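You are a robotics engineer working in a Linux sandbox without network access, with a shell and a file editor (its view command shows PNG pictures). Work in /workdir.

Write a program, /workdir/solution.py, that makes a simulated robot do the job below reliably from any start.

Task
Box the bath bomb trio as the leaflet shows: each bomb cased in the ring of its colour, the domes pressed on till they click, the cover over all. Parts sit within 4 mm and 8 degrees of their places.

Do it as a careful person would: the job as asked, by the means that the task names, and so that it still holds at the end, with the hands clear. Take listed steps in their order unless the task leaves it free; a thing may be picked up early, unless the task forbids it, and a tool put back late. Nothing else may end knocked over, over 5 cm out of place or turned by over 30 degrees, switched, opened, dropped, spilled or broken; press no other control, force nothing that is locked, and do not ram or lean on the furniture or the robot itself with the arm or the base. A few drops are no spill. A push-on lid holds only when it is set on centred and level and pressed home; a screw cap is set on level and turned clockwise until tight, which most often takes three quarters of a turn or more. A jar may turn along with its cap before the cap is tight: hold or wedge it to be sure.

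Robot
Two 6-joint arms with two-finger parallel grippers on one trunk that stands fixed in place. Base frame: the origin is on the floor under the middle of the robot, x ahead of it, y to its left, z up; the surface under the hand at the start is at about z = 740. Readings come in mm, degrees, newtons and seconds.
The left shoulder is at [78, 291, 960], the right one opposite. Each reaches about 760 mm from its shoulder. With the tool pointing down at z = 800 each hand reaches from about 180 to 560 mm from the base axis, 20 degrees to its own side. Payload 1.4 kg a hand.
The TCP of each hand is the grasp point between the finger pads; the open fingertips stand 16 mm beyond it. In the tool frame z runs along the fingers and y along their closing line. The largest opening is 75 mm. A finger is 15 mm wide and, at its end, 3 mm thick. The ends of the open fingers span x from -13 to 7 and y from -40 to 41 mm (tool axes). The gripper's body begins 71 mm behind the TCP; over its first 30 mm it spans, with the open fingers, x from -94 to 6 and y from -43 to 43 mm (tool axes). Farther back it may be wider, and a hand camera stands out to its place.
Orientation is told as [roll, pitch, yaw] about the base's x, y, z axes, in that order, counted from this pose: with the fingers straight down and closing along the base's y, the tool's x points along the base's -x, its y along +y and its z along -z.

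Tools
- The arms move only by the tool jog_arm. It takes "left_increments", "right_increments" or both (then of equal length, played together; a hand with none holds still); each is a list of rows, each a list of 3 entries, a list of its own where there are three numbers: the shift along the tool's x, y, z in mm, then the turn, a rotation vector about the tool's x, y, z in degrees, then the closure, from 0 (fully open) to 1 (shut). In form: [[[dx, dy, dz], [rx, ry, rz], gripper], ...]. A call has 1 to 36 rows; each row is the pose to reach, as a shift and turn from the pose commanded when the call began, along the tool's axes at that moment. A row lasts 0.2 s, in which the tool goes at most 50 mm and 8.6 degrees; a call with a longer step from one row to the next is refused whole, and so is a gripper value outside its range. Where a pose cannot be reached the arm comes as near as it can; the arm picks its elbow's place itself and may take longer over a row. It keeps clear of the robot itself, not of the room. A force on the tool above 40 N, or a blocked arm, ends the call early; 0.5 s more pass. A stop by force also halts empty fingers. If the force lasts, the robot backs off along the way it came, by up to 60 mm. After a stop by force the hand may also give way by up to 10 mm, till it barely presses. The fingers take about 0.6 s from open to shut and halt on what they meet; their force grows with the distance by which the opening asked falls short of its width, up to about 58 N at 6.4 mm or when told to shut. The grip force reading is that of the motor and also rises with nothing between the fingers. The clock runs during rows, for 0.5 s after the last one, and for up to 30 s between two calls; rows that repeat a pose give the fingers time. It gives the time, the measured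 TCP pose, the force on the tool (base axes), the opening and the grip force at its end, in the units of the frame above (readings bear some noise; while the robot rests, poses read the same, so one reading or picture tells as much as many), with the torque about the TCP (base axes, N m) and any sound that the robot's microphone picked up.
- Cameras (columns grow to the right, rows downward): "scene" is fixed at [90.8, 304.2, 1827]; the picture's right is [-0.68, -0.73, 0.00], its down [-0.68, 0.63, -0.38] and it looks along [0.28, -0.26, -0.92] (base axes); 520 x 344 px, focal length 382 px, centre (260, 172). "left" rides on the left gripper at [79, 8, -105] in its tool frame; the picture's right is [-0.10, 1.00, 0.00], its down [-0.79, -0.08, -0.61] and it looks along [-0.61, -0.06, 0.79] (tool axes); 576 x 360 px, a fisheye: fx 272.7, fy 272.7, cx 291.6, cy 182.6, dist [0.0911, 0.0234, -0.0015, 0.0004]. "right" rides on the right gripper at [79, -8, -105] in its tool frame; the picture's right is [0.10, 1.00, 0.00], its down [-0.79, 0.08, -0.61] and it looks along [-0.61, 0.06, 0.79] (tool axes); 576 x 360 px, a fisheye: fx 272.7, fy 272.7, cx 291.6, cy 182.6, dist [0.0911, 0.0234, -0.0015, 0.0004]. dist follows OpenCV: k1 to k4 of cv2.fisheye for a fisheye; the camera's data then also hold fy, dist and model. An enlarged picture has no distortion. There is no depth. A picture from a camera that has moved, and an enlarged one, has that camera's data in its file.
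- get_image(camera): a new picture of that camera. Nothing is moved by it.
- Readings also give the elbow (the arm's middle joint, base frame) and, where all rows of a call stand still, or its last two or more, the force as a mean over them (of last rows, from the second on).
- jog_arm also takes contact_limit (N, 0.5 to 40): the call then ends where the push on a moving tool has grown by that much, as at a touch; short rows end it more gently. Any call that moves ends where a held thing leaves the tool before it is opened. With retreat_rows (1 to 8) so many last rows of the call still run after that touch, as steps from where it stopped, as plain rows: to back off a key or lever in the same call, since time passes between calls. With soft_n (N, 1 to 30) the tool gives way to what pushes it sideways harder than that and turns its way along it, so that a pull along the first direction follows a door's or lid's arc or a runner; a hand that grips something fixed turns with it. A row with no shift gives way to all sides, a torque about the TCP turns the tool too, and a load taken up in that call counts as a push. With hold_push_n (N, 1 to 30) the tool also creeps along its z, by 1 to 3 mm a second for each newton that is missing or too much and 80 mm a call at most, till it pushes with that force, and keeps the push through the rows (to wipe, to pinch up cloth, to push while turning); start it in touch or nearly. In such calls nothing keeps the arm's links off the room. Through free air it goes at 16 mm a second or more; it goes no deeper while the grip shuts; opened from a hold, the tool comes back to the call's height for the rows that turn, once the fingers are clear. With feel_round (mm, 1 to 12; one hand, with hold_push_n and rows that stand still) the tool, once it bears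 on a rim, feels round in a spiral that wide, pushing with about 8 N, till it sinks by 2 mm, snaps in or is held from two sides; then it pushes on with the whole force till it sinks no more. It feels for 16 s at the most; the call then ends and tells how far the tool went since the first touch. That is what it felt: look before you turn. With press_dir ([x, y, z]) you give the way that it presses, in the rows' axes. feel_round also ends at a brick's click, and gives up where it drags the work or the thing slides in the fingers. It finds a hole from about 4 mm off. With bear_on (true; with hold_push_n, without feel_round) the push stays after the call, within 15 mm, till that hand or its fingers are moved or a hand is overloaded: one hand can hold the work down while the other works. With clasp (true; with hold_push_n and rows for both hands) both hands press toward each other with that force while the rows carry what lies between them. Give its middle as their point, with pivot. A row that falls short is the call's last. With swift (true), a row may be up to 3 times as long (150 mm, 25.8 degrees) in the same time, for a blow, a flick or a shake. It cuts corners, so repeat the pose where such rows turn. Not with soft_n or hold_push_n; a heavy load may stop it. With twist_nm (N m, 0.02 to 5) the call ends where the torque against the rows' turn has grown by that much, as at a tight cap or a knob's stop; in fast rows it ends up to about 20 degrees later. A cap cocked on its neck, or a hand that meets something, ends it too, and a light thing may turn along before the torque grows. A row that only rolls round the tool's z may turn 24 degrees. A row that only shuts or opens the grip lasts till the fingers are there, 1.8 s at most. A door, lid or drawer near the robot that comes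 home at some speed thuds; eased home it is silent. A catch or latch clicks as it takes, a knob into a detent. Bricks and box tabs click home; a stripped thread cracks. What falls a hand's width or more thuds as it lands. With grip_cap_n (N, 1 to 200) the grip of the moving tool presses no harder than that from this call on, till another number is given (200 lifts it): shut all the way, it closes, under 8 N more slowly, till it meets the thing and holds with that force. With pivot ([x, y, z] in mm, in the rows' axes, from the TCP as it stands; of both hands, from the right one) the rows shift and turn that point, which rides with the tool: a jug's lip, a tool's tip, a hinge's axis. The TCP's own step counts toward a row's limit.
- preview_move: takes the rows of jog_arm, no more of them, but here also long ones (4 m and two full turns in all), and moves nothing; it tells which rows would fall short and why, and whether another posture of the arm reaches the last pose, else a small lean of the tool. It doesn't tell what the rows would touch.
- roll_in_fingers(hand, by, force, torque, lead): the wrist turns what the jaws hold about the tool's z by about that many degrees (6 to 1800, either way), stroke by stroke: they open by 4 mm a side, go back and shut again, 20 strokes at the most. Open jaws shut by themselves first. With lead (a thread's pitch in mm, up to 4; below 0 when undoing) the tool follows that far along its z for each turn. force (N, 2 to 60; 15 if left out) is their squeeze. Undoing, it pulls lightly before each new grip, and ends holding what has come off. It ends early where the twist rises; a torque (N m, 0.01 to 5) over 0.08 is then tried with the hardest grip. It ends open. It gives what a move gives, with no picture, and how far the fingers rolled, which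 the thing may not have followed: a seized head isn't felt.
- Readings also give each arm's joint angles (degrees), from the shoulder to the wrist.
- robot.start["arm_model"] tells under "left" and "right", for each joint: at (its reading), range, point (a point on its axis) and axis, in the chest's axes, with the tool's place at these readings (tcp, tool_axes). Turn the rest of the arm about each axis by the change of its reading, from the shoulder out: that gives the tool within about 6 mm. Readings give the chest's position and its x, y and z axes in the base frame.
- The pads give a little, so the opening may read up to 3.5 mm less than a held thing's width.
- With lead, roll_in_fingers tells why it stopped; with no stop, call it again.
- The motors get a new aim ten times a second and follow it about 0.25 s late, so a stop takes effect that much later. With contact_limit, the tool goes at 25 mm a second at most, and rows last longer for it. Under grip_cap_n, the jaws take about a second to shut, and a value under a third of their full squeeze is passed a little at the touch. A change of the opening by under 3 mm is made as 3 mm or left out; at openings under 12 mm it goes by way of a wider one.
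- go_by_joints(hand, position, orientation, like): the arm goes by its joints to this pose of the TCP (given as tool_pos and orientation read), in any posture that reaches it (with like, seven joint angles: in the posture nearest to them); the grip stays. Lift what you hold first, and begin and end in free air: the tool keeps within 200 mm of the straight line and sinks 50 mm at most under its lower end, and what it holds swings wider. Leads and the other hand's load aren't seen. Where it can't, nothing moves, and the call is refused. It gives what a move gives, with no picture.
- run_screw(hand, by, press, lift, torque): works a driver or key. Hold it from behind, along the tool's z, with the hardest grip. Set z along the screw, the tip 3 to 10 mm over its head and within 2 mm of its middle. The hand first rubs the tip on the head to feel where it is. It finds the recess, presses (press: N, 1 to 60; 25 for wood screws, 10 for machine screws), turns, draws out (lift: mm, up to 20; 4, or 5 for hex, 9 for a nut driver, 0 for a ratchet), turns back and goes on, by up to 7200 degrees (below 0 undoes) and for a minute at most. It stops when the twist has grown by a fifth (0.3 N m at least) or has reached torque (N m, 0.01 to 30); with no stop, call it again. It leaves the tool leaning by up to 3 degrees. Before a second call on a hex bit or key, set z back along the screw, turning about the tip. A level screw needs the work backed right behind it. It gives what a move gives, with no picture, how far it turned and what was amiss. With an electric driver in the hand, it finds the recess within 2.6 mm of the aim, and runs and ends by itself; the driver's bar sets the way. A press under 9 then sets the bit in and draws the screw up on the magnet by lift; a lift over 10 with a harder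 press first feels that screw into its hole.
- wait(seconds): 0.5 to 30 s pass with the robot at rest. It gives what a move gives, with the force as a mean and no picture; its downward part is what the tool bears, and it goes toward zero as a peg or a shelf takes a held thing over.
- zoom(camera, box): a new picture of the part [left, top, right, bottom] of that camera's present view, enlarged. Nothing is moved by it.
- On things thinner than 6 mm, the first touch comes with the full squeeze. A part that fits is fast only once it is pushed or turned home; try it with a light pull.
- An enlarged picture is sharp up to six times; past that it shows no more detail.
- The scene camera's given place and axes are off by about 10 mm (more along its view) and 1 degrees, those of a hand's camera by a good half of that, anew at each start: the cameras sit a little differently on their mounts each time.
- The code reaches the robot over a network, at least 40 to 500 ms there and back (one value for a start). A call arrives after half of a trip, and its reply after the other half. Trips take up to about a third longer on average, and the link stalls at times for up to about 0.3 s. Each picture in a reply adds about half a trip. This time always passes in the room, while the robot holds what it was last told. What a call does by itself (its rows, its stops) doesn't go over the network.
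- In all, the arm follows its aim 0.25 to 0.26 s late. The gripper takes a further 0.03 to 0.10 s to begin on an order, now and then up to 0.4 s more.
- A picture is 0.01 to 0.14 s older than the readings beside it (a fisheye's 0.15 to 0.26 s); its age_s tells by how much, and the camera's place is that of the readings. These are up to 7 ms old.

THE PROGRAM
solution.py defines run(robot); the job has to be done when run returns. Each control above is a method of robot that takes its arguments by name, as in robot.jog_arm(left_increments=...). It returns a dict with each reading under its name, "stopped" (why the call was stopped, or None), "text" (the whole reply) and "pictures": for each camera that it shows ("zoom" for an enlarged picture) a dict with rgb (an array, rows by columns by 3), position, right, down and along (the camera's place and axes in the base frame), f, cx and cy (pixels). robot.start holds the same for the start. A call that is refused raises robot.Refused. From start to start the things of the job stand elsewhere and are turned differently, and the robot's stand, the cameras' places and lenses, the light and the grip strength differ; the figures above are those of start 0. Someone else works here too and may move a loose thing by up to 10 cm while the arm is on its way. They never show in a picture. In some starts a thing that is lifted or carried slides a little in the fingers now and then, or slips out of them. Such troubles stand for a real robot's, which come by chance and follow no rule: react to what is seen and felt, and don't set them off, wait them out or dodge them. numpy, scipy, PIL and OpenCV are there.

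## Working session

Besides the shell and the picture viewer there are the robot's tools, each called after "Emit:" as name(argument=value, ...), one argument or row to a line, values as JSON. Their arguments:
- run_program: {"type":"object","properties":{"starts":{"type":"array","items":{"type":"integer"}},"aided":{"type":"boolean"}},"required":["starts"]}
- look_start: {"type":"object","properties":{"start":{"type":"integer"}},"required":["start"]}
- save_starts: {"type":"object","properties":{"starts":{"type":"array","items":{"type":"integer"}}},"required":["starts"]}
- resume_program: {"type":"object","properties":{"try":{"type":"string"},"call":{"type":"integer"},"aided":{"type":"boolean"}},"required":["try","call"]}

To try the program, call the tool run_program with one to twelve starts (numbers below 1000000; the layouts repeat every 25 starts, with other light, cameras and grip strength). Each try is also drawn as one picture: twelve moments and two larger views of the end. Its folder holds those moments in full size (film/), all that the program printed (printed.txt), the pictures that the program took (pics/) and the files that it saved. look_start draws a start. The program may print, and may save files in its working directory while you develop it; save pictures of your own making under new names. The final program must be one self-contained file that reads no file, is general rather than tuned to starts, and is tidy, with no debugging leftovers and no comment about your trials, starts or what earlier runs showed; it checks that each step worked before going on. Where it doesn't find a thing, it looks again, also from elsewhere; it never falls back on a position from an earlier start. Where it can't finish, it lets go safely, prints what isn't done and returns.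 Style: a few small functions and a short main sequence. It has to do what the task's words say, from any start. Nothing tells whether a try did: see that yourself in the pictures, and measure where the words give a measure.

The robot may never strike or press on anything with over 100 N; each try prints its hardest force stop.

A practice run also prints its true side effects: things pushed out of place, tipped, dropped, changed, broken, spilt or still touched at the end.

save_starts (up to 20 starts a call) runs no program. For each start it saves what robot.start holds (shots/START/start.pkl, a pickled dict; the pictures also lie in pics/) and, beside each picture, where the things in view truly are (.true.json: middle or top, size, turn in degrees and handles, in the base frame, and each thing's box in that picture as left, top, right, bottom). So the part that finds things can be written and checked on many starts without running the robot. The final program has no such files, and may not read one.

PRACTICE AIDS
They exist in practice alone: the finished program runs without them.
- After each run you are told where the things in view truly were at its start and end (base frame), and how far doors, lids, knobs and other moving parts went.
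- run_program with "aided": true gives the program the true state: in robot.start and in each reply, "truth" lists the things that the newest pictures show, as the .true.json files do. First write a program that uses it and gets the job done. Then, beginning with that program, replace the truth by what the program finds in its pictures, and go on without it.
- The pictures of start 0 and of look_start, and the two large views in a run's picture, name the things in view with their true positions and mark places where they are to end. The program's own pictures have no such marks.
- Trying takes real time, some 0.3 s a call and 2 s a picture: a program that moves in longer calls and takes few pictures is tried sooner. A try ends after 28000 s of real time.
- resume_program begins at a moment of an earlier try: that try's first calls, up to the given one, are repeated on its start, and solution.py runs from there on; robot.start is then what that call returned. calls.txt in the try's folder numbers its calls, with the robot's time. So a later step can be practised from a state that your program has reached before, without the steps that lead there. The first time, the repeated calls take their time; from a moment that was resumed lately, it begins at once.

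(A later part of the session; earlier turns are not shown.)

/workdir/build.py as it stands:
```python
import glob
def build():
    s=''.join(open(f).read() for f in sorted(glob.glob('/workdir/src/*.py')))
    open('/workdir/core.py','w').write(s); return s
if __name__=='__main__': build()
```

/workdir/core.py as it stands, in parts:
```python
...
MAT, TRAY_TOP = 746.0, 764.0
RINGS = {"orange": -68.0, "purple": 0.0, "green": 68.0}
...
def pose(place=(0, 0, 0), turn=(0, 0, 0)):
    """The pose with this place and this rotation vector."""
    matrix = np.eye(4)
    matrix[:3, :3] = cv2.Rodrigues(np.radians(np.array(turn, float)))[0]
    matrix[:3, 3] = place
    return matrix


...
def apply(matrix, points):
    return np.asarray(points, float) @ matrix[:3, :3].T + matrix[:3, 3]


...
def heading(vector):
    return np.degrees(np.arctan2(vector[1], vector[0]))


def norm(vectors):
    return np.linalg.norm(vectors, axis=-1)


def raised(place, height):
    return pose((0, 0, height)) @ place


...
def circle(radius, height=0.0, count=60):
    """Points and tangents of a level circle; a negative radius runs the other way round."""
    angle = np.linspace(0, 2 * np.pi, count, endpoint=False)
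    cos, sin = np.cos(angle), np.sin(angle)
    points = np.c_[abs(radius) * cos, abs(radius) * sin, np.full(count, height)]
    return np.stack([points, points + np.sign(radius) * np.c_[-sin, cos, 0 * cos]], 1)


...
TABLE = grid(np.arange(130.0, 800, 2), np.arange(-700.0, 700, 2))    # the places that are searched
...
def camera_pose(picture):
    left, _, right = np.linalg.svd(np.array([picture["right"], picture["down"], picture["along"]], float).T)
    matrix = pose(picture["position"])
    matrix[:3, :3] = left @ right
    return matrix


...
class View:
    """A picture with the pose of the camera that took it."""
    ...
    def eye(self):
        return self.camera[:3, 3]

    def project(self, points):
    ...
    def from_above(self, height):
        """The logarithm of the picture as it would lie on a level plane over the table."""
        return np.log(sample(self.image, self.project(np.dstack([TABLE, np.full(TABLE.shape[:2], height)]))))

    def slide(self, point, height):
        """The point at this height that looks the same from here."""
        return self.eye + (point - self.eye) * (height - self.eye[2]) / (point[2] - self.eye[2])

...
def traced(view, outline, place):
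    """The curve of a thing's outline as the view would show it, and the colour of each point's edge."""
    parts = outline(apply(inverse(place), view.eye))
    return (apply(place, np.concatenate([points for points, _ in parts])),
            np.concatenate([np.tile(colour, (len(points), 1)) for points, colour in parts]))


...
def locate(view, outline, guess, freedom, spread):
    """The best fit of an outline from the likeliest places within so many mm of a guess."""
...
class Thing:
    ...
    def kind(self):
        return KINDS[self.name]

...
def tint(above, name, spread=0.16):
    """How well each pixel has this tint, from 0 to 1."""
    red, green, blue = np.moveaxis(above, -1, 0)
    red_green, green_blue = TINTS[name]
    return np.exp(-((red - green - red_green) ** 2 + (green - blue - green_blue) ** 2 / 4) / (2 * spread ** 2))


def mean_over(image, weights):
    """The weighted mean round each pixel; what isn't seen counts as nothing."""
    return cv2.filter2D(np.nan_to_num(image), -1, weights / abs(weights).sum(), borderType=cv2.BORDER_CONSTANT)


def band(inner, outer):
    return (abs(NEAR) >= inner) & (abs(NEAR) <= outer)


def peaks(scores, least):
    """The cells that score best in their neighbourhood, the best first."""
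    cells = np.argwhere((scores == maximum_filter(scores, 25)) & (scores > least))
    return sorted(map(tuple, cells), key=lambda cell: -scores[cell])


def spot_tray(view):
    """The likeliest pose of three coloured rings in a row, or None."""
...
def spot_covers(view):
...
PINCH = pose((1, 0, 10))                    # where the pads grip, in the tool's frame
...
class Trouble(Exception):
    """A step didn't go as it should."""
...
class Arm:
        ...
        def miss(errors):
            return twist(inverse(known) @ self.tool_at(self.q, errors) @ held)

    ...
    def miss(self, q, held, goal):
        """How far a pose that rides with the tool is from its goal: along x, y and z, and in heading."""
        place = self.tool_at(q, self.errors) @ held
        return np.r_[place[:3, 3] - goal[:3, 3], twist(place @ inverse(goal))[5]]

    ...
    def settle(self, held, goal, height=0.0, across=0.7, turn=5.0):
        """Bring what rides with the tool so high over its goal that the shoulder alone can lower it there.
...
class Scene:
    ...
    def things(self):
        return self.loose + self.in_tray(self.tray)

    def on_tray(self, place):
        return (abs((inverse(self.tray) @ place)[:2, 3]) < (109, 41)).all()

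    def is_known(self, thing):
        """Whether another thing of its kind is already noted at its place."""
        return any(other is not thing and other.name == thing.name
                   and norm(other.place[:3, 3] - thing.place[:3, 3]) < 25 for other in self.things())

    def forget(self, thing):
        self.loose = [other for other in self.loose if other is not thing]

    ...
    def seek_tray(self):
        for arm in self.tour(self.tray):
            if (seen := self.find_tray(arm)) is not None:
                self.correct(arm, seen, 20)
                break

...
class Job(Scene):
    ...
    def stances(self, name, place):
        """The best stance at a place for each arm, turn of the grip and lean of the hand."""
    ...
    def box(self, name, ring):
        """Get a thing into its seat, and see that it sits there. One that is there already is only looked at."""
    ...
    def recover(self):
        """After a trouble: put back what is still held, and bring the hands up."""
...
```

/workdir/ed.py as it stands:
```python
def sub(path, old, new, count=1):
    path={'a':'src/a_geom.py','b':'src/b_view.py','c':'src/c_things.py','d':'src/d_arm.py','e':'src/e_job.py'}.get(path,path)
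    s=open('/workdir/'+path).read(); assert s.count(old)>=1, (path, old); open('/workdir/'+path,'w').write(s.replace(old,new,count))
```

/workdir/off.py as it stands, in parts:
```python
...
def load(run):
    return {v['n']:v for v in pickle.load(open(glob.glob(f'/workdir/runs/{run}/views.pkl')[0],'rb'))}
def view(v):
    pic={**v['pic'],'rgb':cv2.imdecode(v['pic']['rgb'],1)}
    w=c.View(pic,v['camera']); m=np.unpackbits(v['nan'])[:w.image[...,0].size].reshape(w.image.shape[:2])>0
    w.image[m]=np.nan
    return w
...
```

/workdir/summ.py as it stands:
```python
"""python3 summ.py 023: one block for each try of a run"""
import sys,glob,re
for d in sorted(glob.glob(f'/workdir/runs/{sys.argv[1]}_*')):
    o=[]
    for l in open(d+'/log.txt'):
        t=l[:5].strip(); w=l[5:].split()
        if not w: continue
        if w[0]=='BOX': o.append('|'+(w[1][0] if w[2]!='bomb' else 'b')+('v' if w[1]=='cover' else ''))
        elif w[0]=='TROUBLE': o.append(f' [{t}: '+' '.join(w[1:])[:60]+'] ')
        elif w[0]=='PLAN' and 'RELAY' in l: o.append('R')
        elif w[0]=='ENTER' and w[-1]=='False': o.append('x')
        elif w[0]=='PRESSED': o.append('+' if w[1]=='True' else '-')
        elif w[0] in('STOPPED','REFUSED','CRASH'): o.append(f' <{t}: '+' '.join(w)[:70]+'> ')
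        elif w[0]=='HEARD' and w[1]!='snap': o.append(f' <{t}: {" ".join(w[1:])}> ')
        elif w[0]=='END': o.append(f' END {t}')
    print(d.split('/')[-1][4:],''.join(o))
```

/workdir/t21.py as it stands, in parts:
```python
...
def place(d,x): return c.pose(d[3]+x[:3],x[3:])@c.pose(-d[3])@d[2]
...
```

```bash
cd /workdir && cat > t42.py <<'EOF'
import glob,json,pickle,sys,numpy as np,core as c,cv2
from core import *
from PIL import Image
def spot2(view,mode):
    above = view.from_above(TRAY_TOP)
    bright = (above.mean(2) - 4.1).clip(0, 0.4) / 0.4
    rings = {}
    for colour in RINGS:
        coloured = tint(above, colour, 0.16 if mode<3 else .22) * bright
        if mode==1: rings[colour] = np.max([mean_over(coloured, band(25 * size, 31 * size)) - mean_over(coloured, band(35 * size, 41 * size)) for size in (0.88, 1, 1.13)], 0)
        else: rings[colour] = mean_over(coloured, band(0, 32))
    best, found = 0.0, None
    arms = np.concatenate([circle(radius / 2, count=120)[:, 0, :2] for radius in range(58, 80, 2)])
    for cell in peaks(rings["purple"], 0.05):
        scores = rings["purple"][cell] + sum(map_coordinates(rings[colour], (cell + way * arms).T, order=1)
                                             for colour, way in (("green", 1), ("orange", -1)))
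        if scores.max() > best:
            best, arm = scores.max(), arms[scores.argmax()]
            sight = np.r_[TABLE[cell], TRAY_TOP] - view.eye
            found = pose(view.eye + sight * 34 / norm(arm), (0, 0, heading(arm)))
    return found
if __name__=='__main__':
  R={k:[] for k in range(4)}
  for d in ('029_start20','029_start24','029_start12','031_start45','031_start49'):
    V=pickle.load(open(f'runs/{d}/views.pkl','rb')); T=[t for v in V for t in v['truth'] if 'tray' in t['name']][-1]
    for f in sorted(glob.glob(f'runs/{d}/pics/*_[lr]*.png')):
        n=int(f.split('/')[-1].split('_')[0])
        if n<(450 if len(sys.argv)<2 else 1) or len(sys.argv)>1 and n>70: continue
        p=json.load(open(f[:-3]+'json')); p['rgb']=np.array(Image.open(f).convert('RGB')); w=View(p,camera_pose(p))
        px=w.project(apply(pose(T['centre'],(0,0,T['yaw'])),[(-90,0,0),(90,0,0)]))
        if (px<0).any() or (px>(576,360)).any() or norm(w.eye[:2]-T['centre'][:2])>330: continue
        w.image[w.image.max(2)<0]=np.nan
        for k in R:
            g=spot_tray(w) if k==0 else spot2(w,k)
            if g is None: R[k].append('-'); continue
            s=w.slide(g[:3,3],764); e=norm(s[:2]-T['centre'][:2]); a=abs((heading(g[:,0])-T['yaw']+180)%360-180)
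            R[k].append('o' if e<40 and a<12 else 'X')
    for k in R: R[k].append(' ')
  for k in R: print(k,''.join(R[k]))
EOF
python3 t42.py; python3 t42.py empty
```

```text
0 -oo--o oXXXoXoX oooo XXXXoo XoXXoXo 
1 oooooo oooooooo oooo oooooo ooooooo 
2 oooooo ooXoXooo oooX oooooX ooooooo 
3 oooooo ooXoXoXo oooX oooooX ooooooo 
0 oooooooooooooo ooooooo oooooo oooooooooooooo ooooooo 
1 oooooooooooooo ooooooo oooooo oooooooooooooo ooooooo 
2 XooooooXXXoXoX oooooXo oooooo oooooooooooooo XooooXo 
3 XXXXXXXXXXXXXX XooXXXX XoXXoo XXXoXXoooXXXXX XXXXoXX 
```

```bash
cd /workdir && sed -i "s/for d in ('029_start20','029_start24','029_start12','031_start45','031_start49'):/for d in [x[5:] for x in glob.glob('runs\/02[138]_*')+glob.glob('runs\/031_*')]:/; s/for k in range(4)}/for k in range(2)}/" t42.py && python3 t42.py empty
```

```text
0 oooooooooooo oooooooooooo Xoooooooooooooo oooooo oooooooooooo ooooooooooo oooooo ooooo oooooo oooooooooooo oooooo oooooooo oooooooooooo Xoooooooooooo oooooooooooooo ooooooo oooooooo ooooooooooo oooooooo oooooo 
1 oooooooooooo oooooooooooo Xoooooooooooooo oooooo oooooooooooo ooooooooooo oooooo ooooo oooooo oooooooooooo oooooo oooooooo oooooooooooo Xoooooooooooo oooooooooooooo ooooooo oooooooo ooooooooooo oooooooo oooooo 
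```

```bash
cd /workdir && cat > e1.py <<'EOF'
from ed import sub
sub('c','''mean_over(coloured, band(25 * size, 31 * size)) - mean_over(coloured, band(0, 21 * size))
                                - mean_over''','''mean_over(coloured, band(25 * size, 31 * size))
                                - mean_over''')
sub('c','''def spot_covers(view):
''','''def spot_covers(view):
    """Crossed ribbons, each with its long way along either of them."""
''')
sub('c','''        yield [Thing("cover", pose((*TABLE[cell], MAT), (0, 0, 5 * np.argmax(scores, 0)[cell])))]
''','''        yaw = 5 * np.argmax(scores, 0)[cell]
        yield [Thing("cover", pose((*TABLE[cell], MAT), (0, 0, yaw + turn))) for turn in (0, 90)]
''')
sub('b','''        curve, colours = traced(view, outline, place)
        way, strength, pull''','''        curve, colours = traced(view, outline, place)
        if len(curve) < 10:
            return 0.0, start
        way, strength, pull''')
sub('e','''    def is_known(self, thing):
        """Whether another thing of its kind is already noted at its place."""
        return any(other is not thing and other.name == thing.name
                   and norm(other.place[:3, 3] - thing.place[:3, 3]) < 25 for other in self.things())
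''','''    def is_known(self, thing, view):
        """Whether another thing of its kind is already noted where the view shows it."""
        sight = thing.place[:3, 3] - view.eye
        ways = [other.place[:3, 3] - thing.place[:3, 3] for other in self.things()
                if other is not thing and other.name == thing.name]
        return any(norm(np.cross(way, sight / norm(sight))) < 20 and norm(way) < 50 for way in ways)
''')
sub('e','''        least = 0.8 if thing.name == "cup" and self.on_tray(place) else 0.6
        if score > least and -25 < place[2, 3] - thing.kind.rest - MAT < 45 and not self.is_known(thing):''','''        least = 0.78 if thing.name == "cover" or thing.name == "cup" and self.on_tray(place) else 0.6
        if score > least and -25 < place[2, 3] - thing.kind.rest - MAT < 45 and not self.is_known(thing, view):''')
sub('e','''        if self.is_known(thing):
            self.forget''','''        if self.is_known(thing, view):
            self.forget''')
sub('e','''        if pick is None:
            raise''','''        if pick is None:
            self.forget(thing)
            raise''')
sub('e','''        stance = stance or min(self.stances(thing.name, thing.place).values(), key=lambda stance: stance.cost)
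''','''        stances = [stance] if stance else self.stances(thing.name, thing.place).values()
        if not stances:
            raise Trouble(f"no hand reaches the {thing.name}")
        stance = min(stances, key=lambda stance: stance.cost)
''')
sub('e','''            if not arm.settle(PINCH, thing.place @ hold @ PINCH, across=1.3, turn=2):
                break
        if norm(arm.miss(arm.q, PINCH, thing.place @ hold @ PINCH)[:3]) > 4.5:''','''            if not arm.settle(PINCH, thing.place @ hold @ PINCH, slack=slack, turn=2):
                break
        if norm(arm.miss(arm.q, PINCH, thing.place @ hold @ PINCH)[:3]) > slack + 3.5:''')
sub('e','''        arm.settle(PINCH, raised(thing.place @ hold @ PINCH, 22), across=1.5, turn=2)
''','''        slack = 1.3 if thing.name == "dome" else 2
        arm.settle(PINCH, raised(thing.place @ hold @ PINCH, 22), slack=2, turn=2)
''')
sub('d','''height=0.0, across=0.7, turn=5.0''','''height=0.0, slack=0.7, turn=5.0''')
sub('d','''[*[norm(off[:2]) > across] * 2, abs(off[2]) > 1.2, abs(off[3]) > turn]''','''[*[norm(off[:2]) > slack] * 2, abs(off[2]) > max(slack, 1.2), abs(off[3]) > turn]''')
sub('e','''        try:
            self.box(name, ring)
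            self.failures = 0
        except Trouble as trouble:
            print(f"{name}, {ring} ring: {trouble}")
            self.failures += 1
            self.recover()
            self.seek_tray()
''','''        try:
            if self.failures:
                self.seek_tray()
            self.box(name, ring)
            self.failures = 0
        except (Trouble, ValueError, cv2.error) as trouble:
            print(f"{name}, {ring} ring: {trouble}")
            self.failures += 1
            self.recover()
''')
EOF
python3 e1.py && python3 build.py && sed -n '/def read_tray/,/def seek_tray/p' core.py | head -5; python3 - <<'EOF'
import pickle,numpy as np,core as c,cv2,json,glob
from PIL import Image
# the far cover again, from the full pictures of that run
for f in sorted(glob.glob('/workdir/runs/031_start49/pics/*_right.png'))[8:22]:
    p=json.load(open(f[:-3]+'json')); p['rgb']=np.array(Image.open(f).convert('RGB')); w=c.View(p,c.camera_pose(p))
    for G in c.spot_covers(w):
        print(f[-13:],[(round(s,2),P[:3,3].round(),round(c.heading(P[:,0]))) for s,P in (c.locate(w,c.cover_outline,t.place,c.BOX,24) for t in G)])
EOF
```

```text
    def read_tray(self, arm, guess, spread, things):
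        """Fit the tray's outline to a close look, leaving out what these things hide."""
        view, outline = arm.look(apply(guess, TRAY_BODY)), tray_outline
        for thing in things:
            if thing.name != "cover":
056_right.png [(np.float64(0.84), array([ 732., -280.,  741.]), 102), (np.float64(0.14), array([ 751., -263.,  725.]), -170)]
059_right.png [(np.float64(0.68), array([ 733., -293.,  733.]), 100), (np.float64(0.11), array([ 730., -254.,  750.]), -164)]
114_right.png [(np.float64(0.32), array([ 826., -287.,  718.]), 14), (np.float64(0.45), array([ 746., -313.,  742.]), 100)]
160_right.png [(np.float64(0.46), array([ 822., -289.,  722.]), 15), (np.float64(0.76), array([ 740., -314.,  748.]), 102)]
711_right.png [(np.float64(0.42), array([ 731., -292.,  748.]), 108), (np.float64(0.09), array([ 733., -276.,  758.]), -151)]
711_right.png [(np.float64(0.16), array([ 777., -335.,  734.]), 160), (np.float64(0.22), array([ 778., -336.,  715.]), -100)]
755_right.png [(np.float64(0.61), array([ 735., -296.,  747.]), 103), (np.float64(0.14), array([ 768., -283.,  746.]), -171)]
```

Emit:
run_program(
  starts=[49,45,32,27,35,47,30],
  aided=true,
)

```text
start 49: the program ran to its end; ended at 1202 s after 740 calls; force stops 0; side effects: none; picture: runs/032_start49/film.png
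truly, at the start (base frame, mm): gift tray middle [502.0, 20.0, 755.0], turned -3.0 degrees; case cup middle [608.0, 131.0, 760.0], turned -66.0 degrees; small bath bomb middle [448.0, 411.0, 768.0], turned 16.0 degrees; case cup middle [627.0, 292.0, 760.0], turned -85.0 degrees; small bath bomb middle [464.0, 336.0, 768.0], turned 29.0 degrees; case cup middle [683.0, 389.0, 760.0], turned -120.0 degrees; small bath bomb middle [533.0, 134.0, 768.0], turned -172.0 degrees; ribboned cover middle [710.0, -311.0, 788.0], turned 102.0 degrees; case dome middle [688.0, -134.0, 762.0], turned -81.0 degrees; case dome middle [489.0, -242.0, 762.0], turned 170.0 degrees; case dome middle [528.0, -374.0, 762.0], turned 157.0 degrees
truly, at the end (base frame, mm): gift tray middle [501.0, 20.0, 755.0], turned -3.0 degrees; case cup middle [432.0, 23.0, 766.0], turned -87.0 degrees; small bath bomb middle [432.0, 24.0, 778.0], turned -30.0 degrees; case cup middle [500.0, 21.0, 766.0], turned -116.0 degrees; small bath bomb middle [500.0, 21.0, 778.0], turned -14.0 degrees; case cup middle [569.0, 16.0, 766.0], turned -157.0 degrees; small bath bomb middle [569.0, 16.0, 778.0], turned 178.0 degrees; ribboned cover middle [501.0, 20.0, 794.0], turned 177.0 degrees; case dome middle [500.0, 21.0, 790.0], turned -56.0 degrees; case dome middle [432.0, 23.0, 790.0], turned -171.0 degrees; case dome middle [569.0, 16.0, 790.0], turned -177.0 degrees

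start 45: the program ran to its end; ended at 1138 s after 674 calls; force stops 0; side effects: none; picture: runs/032_start45/film.png
truly, at the start (base frame, mm): gift tray middle [376.0, -105.0, 755.0], turned -90.0 degrees; case cup middle [220.0, -18.0, 760.0], turned -116.0 degrees; small bath bomb middle [249.0, 260.0, 768.0], turned 173.0 degrees; case cup middle [525.0, 257.0, 754.0], turned 148.0 degrees; small bath bomb middle [253.0, 131.0, 768.0], turned 68.0 degrees; case cup middle [475.0, 172.0, 760.0], turned -91.0 degrees; small bath bomb middle [294.0, 32.0, 768.0], turned -9.0 degrees; ribboned cover middle [452.0, -498.0, 788.0], turned 65.0 degrees; case dome middle [249.0, -130.0, 762.0], turned 32.0 degrees; case dome middle [309.0, -355.0, 762.0], turned 98.0 degrees; case dome middle [201.0, -573.0, 756.0], turned -2.0 degrees; bath bomb board middle [326.0, -105.0, 747.0], turned -90.0 degrees; bath bomb leaflet middle [659.0, -130.0, 873.0], turned -75.0 degrees
truly, at the end (base frame, mm): gift tray middle [375.0, -105.0, 755.0], turned -90.0 degrees; case cup middle [374.0, -36.0, 766.0], turned -88.0 degrees; small bath bomb middle [373.0, -36.0, 778.0], turned 162.0 degrees; case cup middle [374.0, -172.0, 766.0], turned 100.0 degrees; small bath bomb middle [373.0, -105.0, 778.0], turned 61.0 degrees; case cup middle [374.0, -105.0, 766.0], turned -123.0 degrees; small bath bomb middle [374.0, -172.0, 778.0], turned -29.0 degrees; ribboned cover middle [376.0, -105.0, 794.0], turned -90.0 degrees; case dome middle [374.0, -36.0, 790.0], turned 36.0 degrees; case dome middle [374.0, -105.0, 790.0], turned -155.0 degrees; case dome middle [374.0, -172.0, 790.0], turned 92.0 degrees; bath bomb board middle [326.0, -105.0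, 747.0], turned -90.0 degrees
cup, orange ring: the cup isn't seen where it should be
cover, purple ring: stopped in row 9 (right hand): the held thing left the tool; the commanded pose is now the measured one

start 32: the program ran to its end; ended at 900 s after 633 calls; force stops 0; side effects: none; picture: runs/032_start32/film.png
truly, at the start (base frame, mm): gift tray middle [497.0, -106.0, 755.0], turned -89.0 degrees; case cup middle [361.0, -90.0, 760.0], turned -121.0 degrees; small bath bomb middle [567.0, 218.0, 768.0], turned -152.0 degrees; case cup middle [330.0, 166.0, 760.0], turned 68.0 degrees; small bath bomb middle [344.0, 254.0, 768.0], turned -115.0 degrees; case cup middle [624.0, 330.0, 754.0], turned 158.0 degrees; small bath bomb middle [396.0, 91.0, 768.0], turned -179.0 degrees; ribboned cover middle [589.0, -465.0, 788.0], turned -48.0 degrees; case dome middle [376.0, -218.0, 762.0], turned -124.0 degrees; case dome middle [338.0, -377.0, 762.0], turned 58.0 degrees; case dome middle [392.0, -473.0, 762.0], turned 27.0 degrees; bath bomb board middle [447.0, -107.0, 747.0], turned -89.0 degrees; bath bomb leaflet middle [740.0, -98.0, 873.0], turned -92.0 degrees
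truly, at the end (base frame, mm): gift tray middle [496.0, -107.0, 755.0], turned -89.0 degrees; case cup middle [495.0, -39.0, 766.0], turned -147.0 degrees; small bath bomb middle [495.0, -40.0, 778.0], turned 156.0 degrees; case cup middle [496.0, -107.0, 766.0], turned 80.0 degrees; small bath bomb middle [495.0, -108.0, 778.0], turned -167.0 degrees; case cup middle [496.0, -175.0, 766.0], turned 142.0 degrees; small bath bomb middle [496.0, -176.0, 778.0], turned -170.0 degrees; ribboned cover middle [496.0, -106.0, 794.0], turned 91.0 degrees; case dome middle [495.0, -39.0, 790.0], turned -76.0 degrees; case dome middle [496.0, -107.0, 790.0], turned 144.0 degrees; case dome middle [496.0, -175.0, 790.0], turned 133.0 degrees; bath bomb board middle [447.0, -107.0, 747.0], turned -89.0 degrees

start 27: the program ran to its end; ended at 1284 s after 840 calls; force stops 0; side effects: none; picture: runs/032_start27/film.png
truly, at the start (base frame, mm): gift tray middle [541.0, -5.0, 755.0], turned 88.0 degrees; case cup middle [418.0, 27.0, 760.0], turned 97.0 degrees; small bath bomb middle [401.0, 295.0, 768.0], turned 116.0 degrees; case cup middle [431.0, 394.0, 760.0], turned -4.0 degrees; small bath bomb middle [518.0, 443.0, 762.0], turned -114.0 degrees; case cup middle [564.0, 332.0, 760.0], turned -166.0 degrees; small bath bomb middle [450.0, 143.0, 768.0], turned 108.0 degrees; ribboned cover middle [645.0, -320.0, 788.0], turned -2.0 degrees; case dome middle [555.0, -178.0, 762.0], turned 53.0 degrees; case dome middle [409.0, -298.0, 762.0], turned 145.0 degrees; case dome middle [580.0, -430.0, 762.0], turned 116.0 degrees
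truly, at the end (base frame, mm): gift tray middle [541.0, -5.0, 755.0], turned 88.0 degrees; case cup middle [538.0, -73.0, 766.0], turned 71.0 degrees; small bath bomb middle [537.0, -73.0, 778.0], turned 106.0 degrees; case cup middle [542.0, 63.0, 766.0], turned -92.0 degrees; small bath bomb middle [540.0, -4.0, 778.0], turned 164.0 degrees; case cup middle [539.0, -5.0, 766.0], turned 124.0 degrees; small bath bomb middle [542.0, 64.0, 778.0], turned 75.0 degrees; ribboned cover middle [540.0, -5.0, 794.0], turned 88.0 degrees; case dome middle [538.0, -73.0, 790.0], turned 98.0 degrees; case dome middle [539.0, -5.0, 790.0], turned -165.0 degrees; case dome middle [542.0, 63.0, 790.0], turned -161.0 degrees
dome, purple ring: the dome isn't seen where it should be
dome, green ring: the dome doesn't go in
cover, purple ring: the right hand can't reach there

start 35: the program ran to its end; ended at 1009 s after 619 calls; force stops 0; side effects: none; picture: runs/032_start35/film.png
truly, at the start (base frame, mm): gift tray middle [477.0, 59.0, 755.0], turned -16.0 degrees; case cup middle [507.0, 179.0, 760.0], turned -140.0 degrees; small bath bomb middle [338.0, 328.0, 768.0], turned -93.0 degrees; case cup middle [624.0, 363.0, 757.0], turned -62.0 degrees; small bath bomb middle [359.0, 403.0, 768.0], turned 150.0 degrees; case cup middle [531.0, 466.0, 760.0], turned 75.0 degrees; small bath bomb middle [386.0, 198.0, 768.0], turned -83.0 degrees; ribboned cover middle [526.0, -275.0, 788.0], turned 85.0 degrees; case dome middle [374.0, -89.0, 762.0], turned -132.0 degrees; case dome middle [344.0, -349.0, 762.0], turned -85.0 degrees; case dome middle [401.0, -245.0, 762.0], turned -46.0 degrees; bath bomb board middle [447.0, 63.0, 747.0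], turned -91.0 degrees
truly, at the end (base frame, mm): gift tray middle [476.0, 60.0, 755.0], turned -16.0 degrees; case cup middle [409.0, 79.0, 766.0], turned -159.0 degrees; small bath bomb middle [409.0, 79.0, 778.0], turned -132.0 degrees; case cup middle [475.0, 59.0, 766.0], turned -100.0 degrees; small bath bomb middle [474.0, 59.0, 778.0], turned 100.0 degrees; case cup middle [541.0, 41.0, 766.0], turned 25.0 degrees; small bath bomb middle [540.0, 41.0, 778.0], turned -92.0 degrees; ribboned cover middle [476.0, 60.0, 794.0], turned -16.0 degrees; case dome middle [409.0, 79.0, 790.0], turned -113.0 degrees; case dome middle [541.0, 41.0, 790.0], turned -10.0 degrees; case dome middle [475.0, 59.0, 790.0], turned -43.0 degrees

start 47: the program ran to its end; ended at 1159 s after 691 calls; force stops 0; side effects: none; picture: runs/032_start47/film.png
truly, at the start (base frame, mm): gift tray middle [549.0, -60.0, 755.0], turned -90.0 degrees; small bath bomb middle [418.0, 235.0, 768.0], turned 89.0 degrees; case cup middle [564.0, 259.0, 760.0], turned -141.0 degrees; small bath bomb middle [589.0, 397.0, 762.0], turned -6.0 degrees; case cup middle [407.0, 306.0, 760.0], turned 30.0 degrees; small bath bomb middle [466.0, -102.0, 768.0], turned 114.0 degrees; ribboned cover middle [599.0, -296.0, 788.0], turned -96.0 degrees; case dome middle [406.0, -222.0, 762.0], turned -95.0 degrees; case dome middle [525.0, -503.0, 760.0], turned -159.0 degrees; case dome middle [392.0, -417.0, 762.0], turned -64.0 degrees; bath bomb board middle [499.0, -60.0, 747.0], turned -90.0 degrees
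truly, at the end (base frame, mm): gift tray middle [548.0, -60.0, 755.0], turned -90.0 degrees; case cup middle [548.0, 8.0, 766.0], turned -8.0 degrees; small bath bomb middle [549.0, 9.0, 778.0], turned 32.0 degrees; case cup middle [548.0, -61.0, 766.0], turned -143.0 degrees; small bath bomb middle [548.0, -62.0, 778.0], turned -49.0 degrees; case cup middle [547.0, -129.0, 766.0], turned 52.0 degrees; small bath bomb middle [546.0, -128.0, 778.0], turned 149.0 degrees; ribboned cover middle [548.0, -61.0, 794.0], turned -90.0 degrees; case dome middle [548.0, 8.0, 790.0], turned -59.0 degrees; case dome middle [547.0, -129.0, 790.0], turned -69.0 degrees; case dome middle [548.0, -61.0, 790.0], turned 42.0 degrees
dome, purple ring: the dome isn't seen where it should be

start 30: the program ran to its end; ended at 1020 s after 687 calls; force stops 0; side effects: none; picture: runs/032_start30/film.png
truly, at the start (base frame, mm): gift tray middle [539.0, -88.0, 755.0], turned -90.0 degrees; case cup middle [447.0, -182.0, 760.0], turned -144.0 degrees; small bath bomb middle [573.0, 268.0, 768.0], turned -141.0 degrees; case cup middle [679.0, 249.0, 754.0], turned -167.0 degrees; small bath bomb middle [394.0, 298.0, 768.0], turned 24.0 degrees; case cup middle [486.0, 402.0, 754.0], turned -55.0 degrees; small bath bomb middle [445.0, 16.0, 768.0], turned -170.0 degrees; ribboned cover middle [629.0, -433.0, 788.0], turned -72.0 degrees; case dome middle [473.0, -278.0, 762.0], turned -90.0 degrees; case dome middle [395.0, -366.0, 762.0], turned -131.0 degrees; case dome middle [446.0, -463.0, 762.0], turned -76.0 degrees; bath bomb board middle [489.0, -88.0, 747.0], turned -90.0 degrees
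truly, at the end (base frame, mm): gift tray middle [539.0, -88.0, 755.0], turned -90.0 degrees; case cup middle [538.0, -21.0, 766.0], turned -131.0 degrees; small bath bomb middle [538.0, -21.0, 778.0], turned 160.0 degrees; case cup middle [538.0, -89.0, 766.0], turned 179.0 degrees; small bath bomb middle [537.0, -90.0, 778.0], turned 8.0 degrees; case cup middle [537.0, -156.0, 766.0], turned -93.0 degrees; small bath bomb middle [536.0, -156.0, 778.0], turned -141.0 degrees; ribboned cover middle [538.0, -89.0, 794.0], turned -90.0 degrees; case dome middle [538.0, -21.0, 790.0], turned -43.0 degrees; case dome middle [538.0, -89.0, 790.0], turned -51.0 degrees; case dome middle [537.0, -156.0, 790.0], turned 9.0 degrees
```

```bash
cd /workdir; python3 summ.py 032; grep -B8 -A14 "TROUBLE stopped" runs/032_start45/log.txt | cut -c1-150; echo; grep -B3 TROUBLE runs/032_start45/log.txt runs/032_start47/log.txt -h | head -9| cut -c1-150;  grep -B3 "TROUBLE the dome isn" runs/032_start[24]7/log.txt -h | cut -c1-150
```

```text
start27 |c|c|c|bR|b|b|d+|d [639: the dome isn't seen where it should be] |dx+|dxxx [900: the dome doesn't go in] |dR+|cvR [1182: the right hand can't reach there] |cv END 1284
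start30 |c|cR|cR|b|bR|b|d+|d+|d+|cvR END 1019
start32 |c|c|cR|b|b|b|d+|d+|d+|cv END 900
start35 |c|cR|c|b|b|b|d+|d+|d+|cvR END 1008
start45 |cR [178: the cup isn't seen where it should be] |c|c|c|b|b|b|d+|d+|d+|cv <1002: STOPPED stopped in row 9 (right hand): the held thing left the tool; t>  [1002: stopped in row 9 (right hand): the held thing left the tool;] |cv END 1138
start47 |c|cR|cR|b|bR|b|d+|d [851: the dome isn't seen where it should be] |d+|d+|cv END 1159
start49 |c|c|c|b|b|b|d+|dR+|d <1048: STOPPED stopped in row 3 (left hand): the arm was blocked (hand on som>  <1051: STOPPED stopped in row 6 (left hand): the arm was blocked (hand on som> +|cvR END 1202
 967  PLAN r r460 lean15 swing4 c1.0 w71 -> r r364 lean15 swing-27 c2.3 w71 
 984    207 meas_cover 1.00 (465.7 -506.1 746.4|-0.1 0.2|-113.0) d(-2.7 -5.7 -8.0)  T(452, -498, 788) t0 y65
 986    208 meas_cover 0.94 (466.1 -505.7 745.8|0.0 0.2|-113.0) d(-0.5 0.2 -0.5)  T(452, -498, 788) t0 y65
 991      settle [-2.8 -1.2 -2.3] 0.0 step [-0.3  -0.49 -0.37  0.  ] got [-0.27 -0.49 -0.2  -0.02] e-0.2
 993    209 meas_cover 0.90 (465.9 -506.2 745.7|0.0 0.2|-112.8) d(0.5 0.0 -0.1)  T(452, -498, 788) t0 y65
 998    210 meas_cover 0.92 (463.6 -505.3 772.8|0.6 -0.2|-112.8) d(-0.1 -0.2 0.1) op71.4 T(450, -498, 815) t1 y65
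1002    STOPPED stopped in row 9 (right hand): the held thing left the tool; the commanded pose is now the measured one
1002    TEXT stopped in row 9 (right hand): the held thing left the tool; the commanded pose is now the measured one
1002  TROUBLE stopped in row 9 (right hand): the held thing left the tool; the commanded pose is now the measured one
1008   release at (393.4 74.6 -19.7|-0.2 0.0)
1025    211 read_tray 0.82 (375.1 -114.6 764.6|-0.3 -0.3|-87.3) d(-7.0 2.9 -16.5)  T(376, -105, 755) t0 y-90
1025 BOX cover purple call 610 cpu 65 drag [[[-0.0, 0.2], [0.1, -0.1], [0.2, 0.3]], [[0.0, 0.0], [-0.2, 0.0], [0.3, 0.1]]]
1025  PLAN r r456 lean10 swing-85 c2.3 w20 -> r r364 lean10 swing62 c4.1 w20 
1035    212 meas_cover 0.65 (454.9 -485.9 743.6|-1.2 -4.2|-121.0) d(-14.2 -19.4 -0.7)  T(446, -471, 788) t0 y56
1038    213 meas_cover 0.92 (461.7 -475.7 745.0|-1.0 -2.2|-121.0) d(-12.4 0.6 0.5)  T(446, -471, 788) t0 y56
1045      settle [ -2.6 -14.   -3.8] 0.2 step [-0.24 -0.32 -2.    0.  ] got [-0.01 -0.06 -2.1   0.01] e-0.1
1047      settle [-1.7 -6.5 -2.5] 0.2 step [-0.18 -0.22 -2.    0.  ] got [ 0.01 -0.06 -2.   -0.03] e-0.1
1050    214 meas_cover 0.90 (462.2 -476.2 744.6|-0.9 -1.2|-120.8) d(0.2 0.7 -0.4)  T(446, -471, 788) t0 y56
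1056    215 meas_cover 0.91 (459.6 -475.2 772.6|-0.5 -1.8|-120.7) d(0.0 0.3 -0.2) op19.8 T(444, -470, 816) t0 y57
1073    216 meas_cover 0.91 (374.2 -115.4 824.9|0.7 -0.6|92.4) d(0.7 0.4 -0.0) op19.8 T(373, -103, 866) t3 y-90 rel(-2.0 -3.0)
1073    217 read_tray 0.97 (377.4 -118.1 765.0|0.0 0.4|-87.4) d(1.5 1.8 1.0)  T(376, -105, 755) t0 y-90
1076    218 meas_cover 0.91 (375.9 -117.6 811.6|0.1 0.5|92.6) d(-0.3 -0.1 0.1) op19.8 T(376, -105, 853) t2 y-90 rel(0.0 0.0)
1076    219 read_tray 0.95 (376.1 -116.6 764.4|-0.0 0.2|-87.4) d(-0.1 0.5 0.4)  T(376, -105, 755) t0 y-90

 154  LOOSE ora[232 243] pur[242 114] gre[286  13] cup[214 -36] cup[462 164] cup[509 250] dom[ 248 -148] dom[ 218 -597] dom[ 316 -376] cov[ 470 -511]
 154  PLAN l r369 lean35 swing-74 c8.5 w52 -> l r368 lean35 swing0 c2.8 w52 RELAY (370.0 100.0 774.0|0.0 0.0|-32.8)
 178     45 meas_cup 0.15 (209.9 -37.6 804.9|3.2 6.0) d(4.0 -1.4 26.5)  T(276, -56, 760) t0
 178  TROUBLE the cup isn't seen where it should be
--
 998    210 meas_cover 0.92 (463.6 -505.3 772.8|0.6 -0.2|-112.8) d(-0.1 -0.2 0.1) op71.4 T(450, -498, 815) t1 y65
1002    STOPPED stopped in row 9 (right hand): the held thing left the tool; the commanded pose is now the measured one
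1002    TEXT stopped in row 9 (right hand): the held thing left the tool; the commanded pose is now the measured one
1002  TROUBLE stopped in row 9 (right hand): the held thing left the tool; the commanded pose is now the measured one
 631 BOX dome purple call 434 cpu 48 drag [[[0.5, 0.0], [0.5, -0.2], [0.1, -0.2]], [[0.6, 0.1], [0.1, 0.1], [0.2, 0.2]]]
 631  PLAN r r365 lean25 swing0 c0.7 w57 -> r r571 lean25 swing30 c1.6 w57 
 639    158 meas_dome 0.04 (426.5 -314.7 767.8|0.9 0.9) d(0.8 -21.3 23.5)  T(389, -369, 762) t0
 639  TROUBLE the dome isn't seen where it should be
--
 842 BOX dome purple call 496 cpu 69 drag [[[0.2, -0.2], [0.2, -0.2], [0.1, 0.1]], [[0.4, 0.2], [-0.4, -0.0], [-0.1, -0.1]]]
 842  PLAN r r343 lean20 swing0 c0.2 w57 -> r r530 lean20 swing45 c2.1 w57 
 851    171 meas_dome 0.21 (423.4 -426.7 749.5|-1.4 0.2) d(41.3 16.7 -1.3)  T(444, -426, 762) t0
 851  TROUBLE the dome isn't seen where it should be
```

```bash
cd /workdir && grep -B42 -A3 "TROUBLE the dome doesn" runs/032_start27/log.txt | cut -c1-140; echo;  grep -B16 -A8 "TROUBLE the right" runs/032_start27/log.txt | cut -c1-150
```

```text
 840    199 read_tray 1.00 (543.0 6.8 765.6|-0.2 -0.0|90.6) d(1.5 -0.3 1.6)  T(541, -5, 755) t0 y88
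 840   cup at [66.   2.2]
 840    200 meas_dome 0.87 (543.0 71.9 822.8|0.7 2.3) d(-0.2 -0.1 -0.6) op54.6 T(545, 63, 839) t2 rel(68.1 -1.6)
 840    201 read_tray 0.91 (541.5 5.5 762.9|-0.2 -0.0|90.7) d(0.2 1.2 -1.1)  T(541, -5, 755) t0 y88
 844    202 meas_dome 0.92 (539.0 71.1 797.5|-0.2 -0.0) d(0.7 0.1 -0.3) op56.9 T(539, 63, 814) t0 rel(67.9 4.4)
 844    203 read_tray 0.98 (543.6 3.9 763.5|-0.0 -0.1|90.6) d(-1.4 -0.9 -0.5)  T(541, -5, 755) t0 y88
 847    204 meas_dome 0.67 (538.5 69.9 785.2|-0.1 0.4) d(-0.1 -0.0 0.1) op56.9 T(539, 61, 802) t0 rel(65.9 4.3)
 847    205 read_tray 0.98 (543.1 4.6 763.4|-0.0 -0.1|90.5) d(-0.7 -0.4 -0.6)  T(541, -5, 755) t0 y88
 850      settle [-3.5  0.5  0.4] 0.1 step [ 0.   -0.82  0.17  0.  ] got [ 0.02 -0.35  0.17  0.01] e-0.1
 852      settle [-1.2  0.4  1.7] 0.1 step [ 0.25 -0.46  0.13  0.  ] got [-0.05 -0.68  0.21  0.04] e0.2
 854      settle [0.7 0.1 2.2] 0.0 step [0.21 0.02 0.01 0.  ] got [ 0.03 -0.1  -0.07  0.02] e0.1
 856      settle [ 0.5 -0.4  1.5] -0.0 step [ 0.15 -0.   -0.13  0.  ] got [ 0.49  0.1  -0.05 -0.05] e-0.1
 856    206 meas_dome 0.56 (540.7 71.3 782.1|-0.5 0.2) d(-0.1 -0.0 0.0) op56.9 T(541, 62, 798) t1 rel(67.0 2.3)
 856    207 read_tray 1.00 (543.1 5.1 764.4|-0.0 -0.0|90.6) d(-0.2 -0.4 0.4)  T(541, -5, 755) t0 y88
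 856   over [0.6 0.3 1.7 0. ]
 863   sunk [-0.8  1.1 -1.   0. ] False
 863   ENTER dome False
 863    208 meas_dome 0.54 (539.1 72.1 779.2|-0.4 0.5) d(-0.1 0.0 0.0) op56.9 T(541, 62, 796) t1 rel(67.0 2.3)
 863    209 read_tray 0.98 (541.9 6.0 763.4|0.1 0.0|90.6) d(0.7 0.8 -0.6)  T(541, -5, 755) t0 y88
 867      settle [ 0.4  0.  -2.9] 0.0 step [-0.36  0.38  0.02  0.  ] got [-0.22  0.65  0.14  0.06] e-0.1
 869      settle [-0.7  0.5 -0.5] 0.1 step [ 0.   -0.15  0.15  0.  ] got [-0.   -0.48 -0.   -0.03] e0.0
 871      settle [1.1 0.2 0. ] 0.1 step [0.   0.27 0.07 0.  ] got [-0.05  0.15 -0.02  0.05] e0.1
 871    210 meas_dome 0.58 (539.3 71.5 782.2|-0.3 0.4) d(-0.1 -0.0 0.0) op56.9 T(540, 61, 798) t1 rel(65.9 3.3)
 871    211 read_tray 1.00 (542.4 5.7 763.9|-0.0 -0.1|90.7) d(0.4 0.3 -0.1)  T(541, -5, 755) t0 y88
 871   over [ 0.7  0.5  2.1 -0. ]
 878   sunk [ 1.4  0.5 -0.7  0. ] False
 878   ENTER dome False
 878    212 meas_dome 0.54 (540.0 71.1 779.5|-0.3 0.2) d(-0.3 -0.0 0.1) op56.9 T(541, 62, 796) t1 rel(67.0 2.3)
 878    213 read_tray 1.00 (542.8 4.9 763.6|0.1 0.0|90.6) d(-0.4 -0.1 -0.4)  T(541, -5, 755) t0 y88
 881      settle [-1.4  0.2 -3. ] 0.1 step [-0.29 -0.13  0.09  0.  ] got [ 0.06  0.19  0.07 -0.02] e-0.3
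 883      settle [-0.8  0.7 -1.6] 0.2 step [-0.17 -0.05  0.22  0.  ] got [-0.02 -0.07  0.41  0.02] e0.0
 885      settle [-0.5 -0.6 -1.8] -0.1 step [-0.16 -0.01 -0.19  0.  ] got [-0.12 -0.17 -0.23  0.08] e0.2
 887      settle [-0.4  0.7 -1.1] 0.0 step [ 0.   -0.09  0.21  0.  ] got [ 0.12  0.12  0.26 -0.06] e-0.2
 887    214 meas_dome 0.56 (541.4 72.2 781.4|-0.8 0.2) d(-0.1 -0.0 0.0) op56.9 T(542, 61, 797) t1 rel(66.0 1.3)
 887    215 read_tray 1.00 (542.7 6.4 764.4|-0.1 -0.1|90.7) d(1.1 0.0 0.4)  T(541, -5, 755) t0 y88
 890      settle [-0.4 -1.2 -1.9] -0.2 step [-0.17 -0.   -0.38  0.  ] got [-0.37  0.03 -0.42 -0.03] e0.1
 892      settle [-0.3  0.7  0. ] 0.1 step [ 0.   -0.05  0.23  0.  ] got [ 0.01 -0.01  0.18  0.02] e-0.1
 892    216 meas_dome 0.63 (541.5 73.6 784.9|-1.0 -0.1) d(0.0 0.0 0.0) op56.9 T(543, 63, 801) t1 rel(68.0 0.4)
 892    217 read_tray 0.97 (542.4 6.3 764.3|-0.1 -0.0|90.8) d(1.0 0.3 0.3)  T(541, -5, 755) t0 y88
 892   over [ 1.4  0.7  4.6 -0.1]
 900   sunk [ 0.6 -0.5 -1.6 -0.1] False
 900   ENTER dome False
 900  TROUBLE the dome doesn't go in
 914   release at (-428.3 -58.0 -16.8|0.6 -0.1)
 941    218 read_tray 0.90 (543.3 3.7 765.0|0.3 0.8|90.7) d(-5.1 -5.9 -12.8)  T(541, -5, 755) t0 y88
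 941 BOX dome green call 636 cpu 64 drag [[[0.5, 0.0], [0.5, -0.2], [0.1, -0.2]], [[0.5, -0.1], [-0.0, -0.0], [0.1, 0.0]]]

1105 BOX cover purple call 733 cpu 77 drag [[[0.3, -0.1], [0.2, -0.1], [0.1, 0.0]], [[0.3, -0.0], [-0.1, -0.3], [0.2, -0.1]]]
1105  PLAN r r606 lean30 swing3 c2.6 w20 -> r r431 lean30 swing54 c3.4 w20 RELAY (490.0 -260.0 746.0|0.0 0.0|60.0)
1120    244 meas_cover 0.93 (664.5 -305.8 748.0|0.3 0.2|1.0) d(-2.0 7.4 -4.4)  T(645, -320, 788) t0 y-2
1122    245 meas_cover 0.86 (663.7 -304.8 747.6|0.8 0.1|1.2) d(-0.7 1.0 -0.4)  T(645, -320, 788) t0 y-2
1128      settle [-1.5 -2.6 -0.1] -0.5 step [ 0.   -0.38 -0.85  0.  ] got [-0.09 -0.78 -0.58  0.08] e0.1
1130      settle [ 2.  -0.8  1.5] -0.2 step [ 0.    0.48 -0.28  0.  ] got [-0.05  0.62 -0.38 -0.02] e0.1
1133    246 meas_cover 0.80 (663.5 -304.9 747.1|0.8 0.2|1.2) d(-0.2 -0.1 -0.5)  T(645, -320, 788) t0 y-2
1139    247 meas_cover 0.79 (661.2 -304.5 772.5|1.2 0.2|1.2) d(-0.2 -0.2 -0.0) op19.5 T(643, -319, 812) t0 y-2
1150      MOVE r to [ -1.  26. 110.  24.  64. -51.] by [ 0.1  2.7  3.  -6.9 -0.   0.3] off [-0.  -0.5 -0.6  1.7 -0.1  0.6] [-2.  0.  5.]
1150   release at (-264.1 59.3 -17.2|-0.2 -0.9)
1155  PLAN r r428 lean25 swing-35 c2.3 w71 -> r r571 lean25 swing-31 c7.7 w71 
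1163    248 meas_cover 0.98 (485.6 -255.7 748.1|-0.3 0.2|-121.0) d(-2.8 -2.6 1.3)  T(469, -263, 788) t0 y56
1165    249 meas_cover 0.92 (485.5 -255.3 747.8|-0.0 0.1|-120.9) d(-0.2 -0.3 -0.4)  T(469, -263, 788) t0 y56
1170    250 meas_cover 0.90 (485.7 -255.6 747.3|-0.1 0.2|-120.9) d(0.2 0.3 -0.5)  T(469, -263, 788) t0 y56
1174    251 meas_cover 0.90 (484.1 -256.2 775.3|-0.1 0.1|-121.0) d(-0.1 0.0 -0.0) op71.2 T(467, -264, 815) t0 y56
1182      MOVE r to [ 34.  57.  35.  62. 104.  38.] by [ 25.9  39.8 -65.6  21.9  -2.   -5.5] off [-0.1  0.9  0.2  0.5 -0.2 -0. ] [ -2.  -3. -10.]
1182  TROUBLE the right hand can't reach there
1185      MOVE r to [ 34.  57.  25.  70. 104.  38.] by [  0.   -0.8 -10.8   7.6   0.3  -0.1] off [-0.   3.2 -0.3  2.1 -0.2 -0. ] [ -7.  -5. -29.]
1195   release at (-259.4 61.1 -17.1|-0.0 -0.2)
1210    252 read_tray 0.84 (543.2 5.8 765.1|-0.1 -0.1|90.6) d(-2.1 2.9 1.1)  T(541, -5, 755) t0 y88
1210 BOX cover purple call 787 cpu 80 drag [[[0.3, -0.1], [0.2, -0.1], [0.1, 0.0]], [[0.3, -0.0], [-0.4, -0.4], [0.3, -0.1]]]
1210  PLAN r r426 lean30 swing-37 c4.3 w71 -> r r571 lean30 swing-31 c8.8 w71 
1216    253 meas_cover 0.96 (483.8 -253.8 747.6|0.3 -0.0|-120.8) d(-0.4 -1.2 0.7)  T(468, -261, 788) t0 y57
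1218    254 meas_cover 0.90 (484.7 -254.3 747.0|-0.1 0.1|-120.8) d(-0.1 1.1 -0.6)  T(468, -261, 788) t0 y57
1222      settle [-3.3 -0.4 -0. ] -0.1 step [ 0.   -0.78 -0.    0.  ] got [-0.01 -0.6   0.    0.05] e-0.0
```

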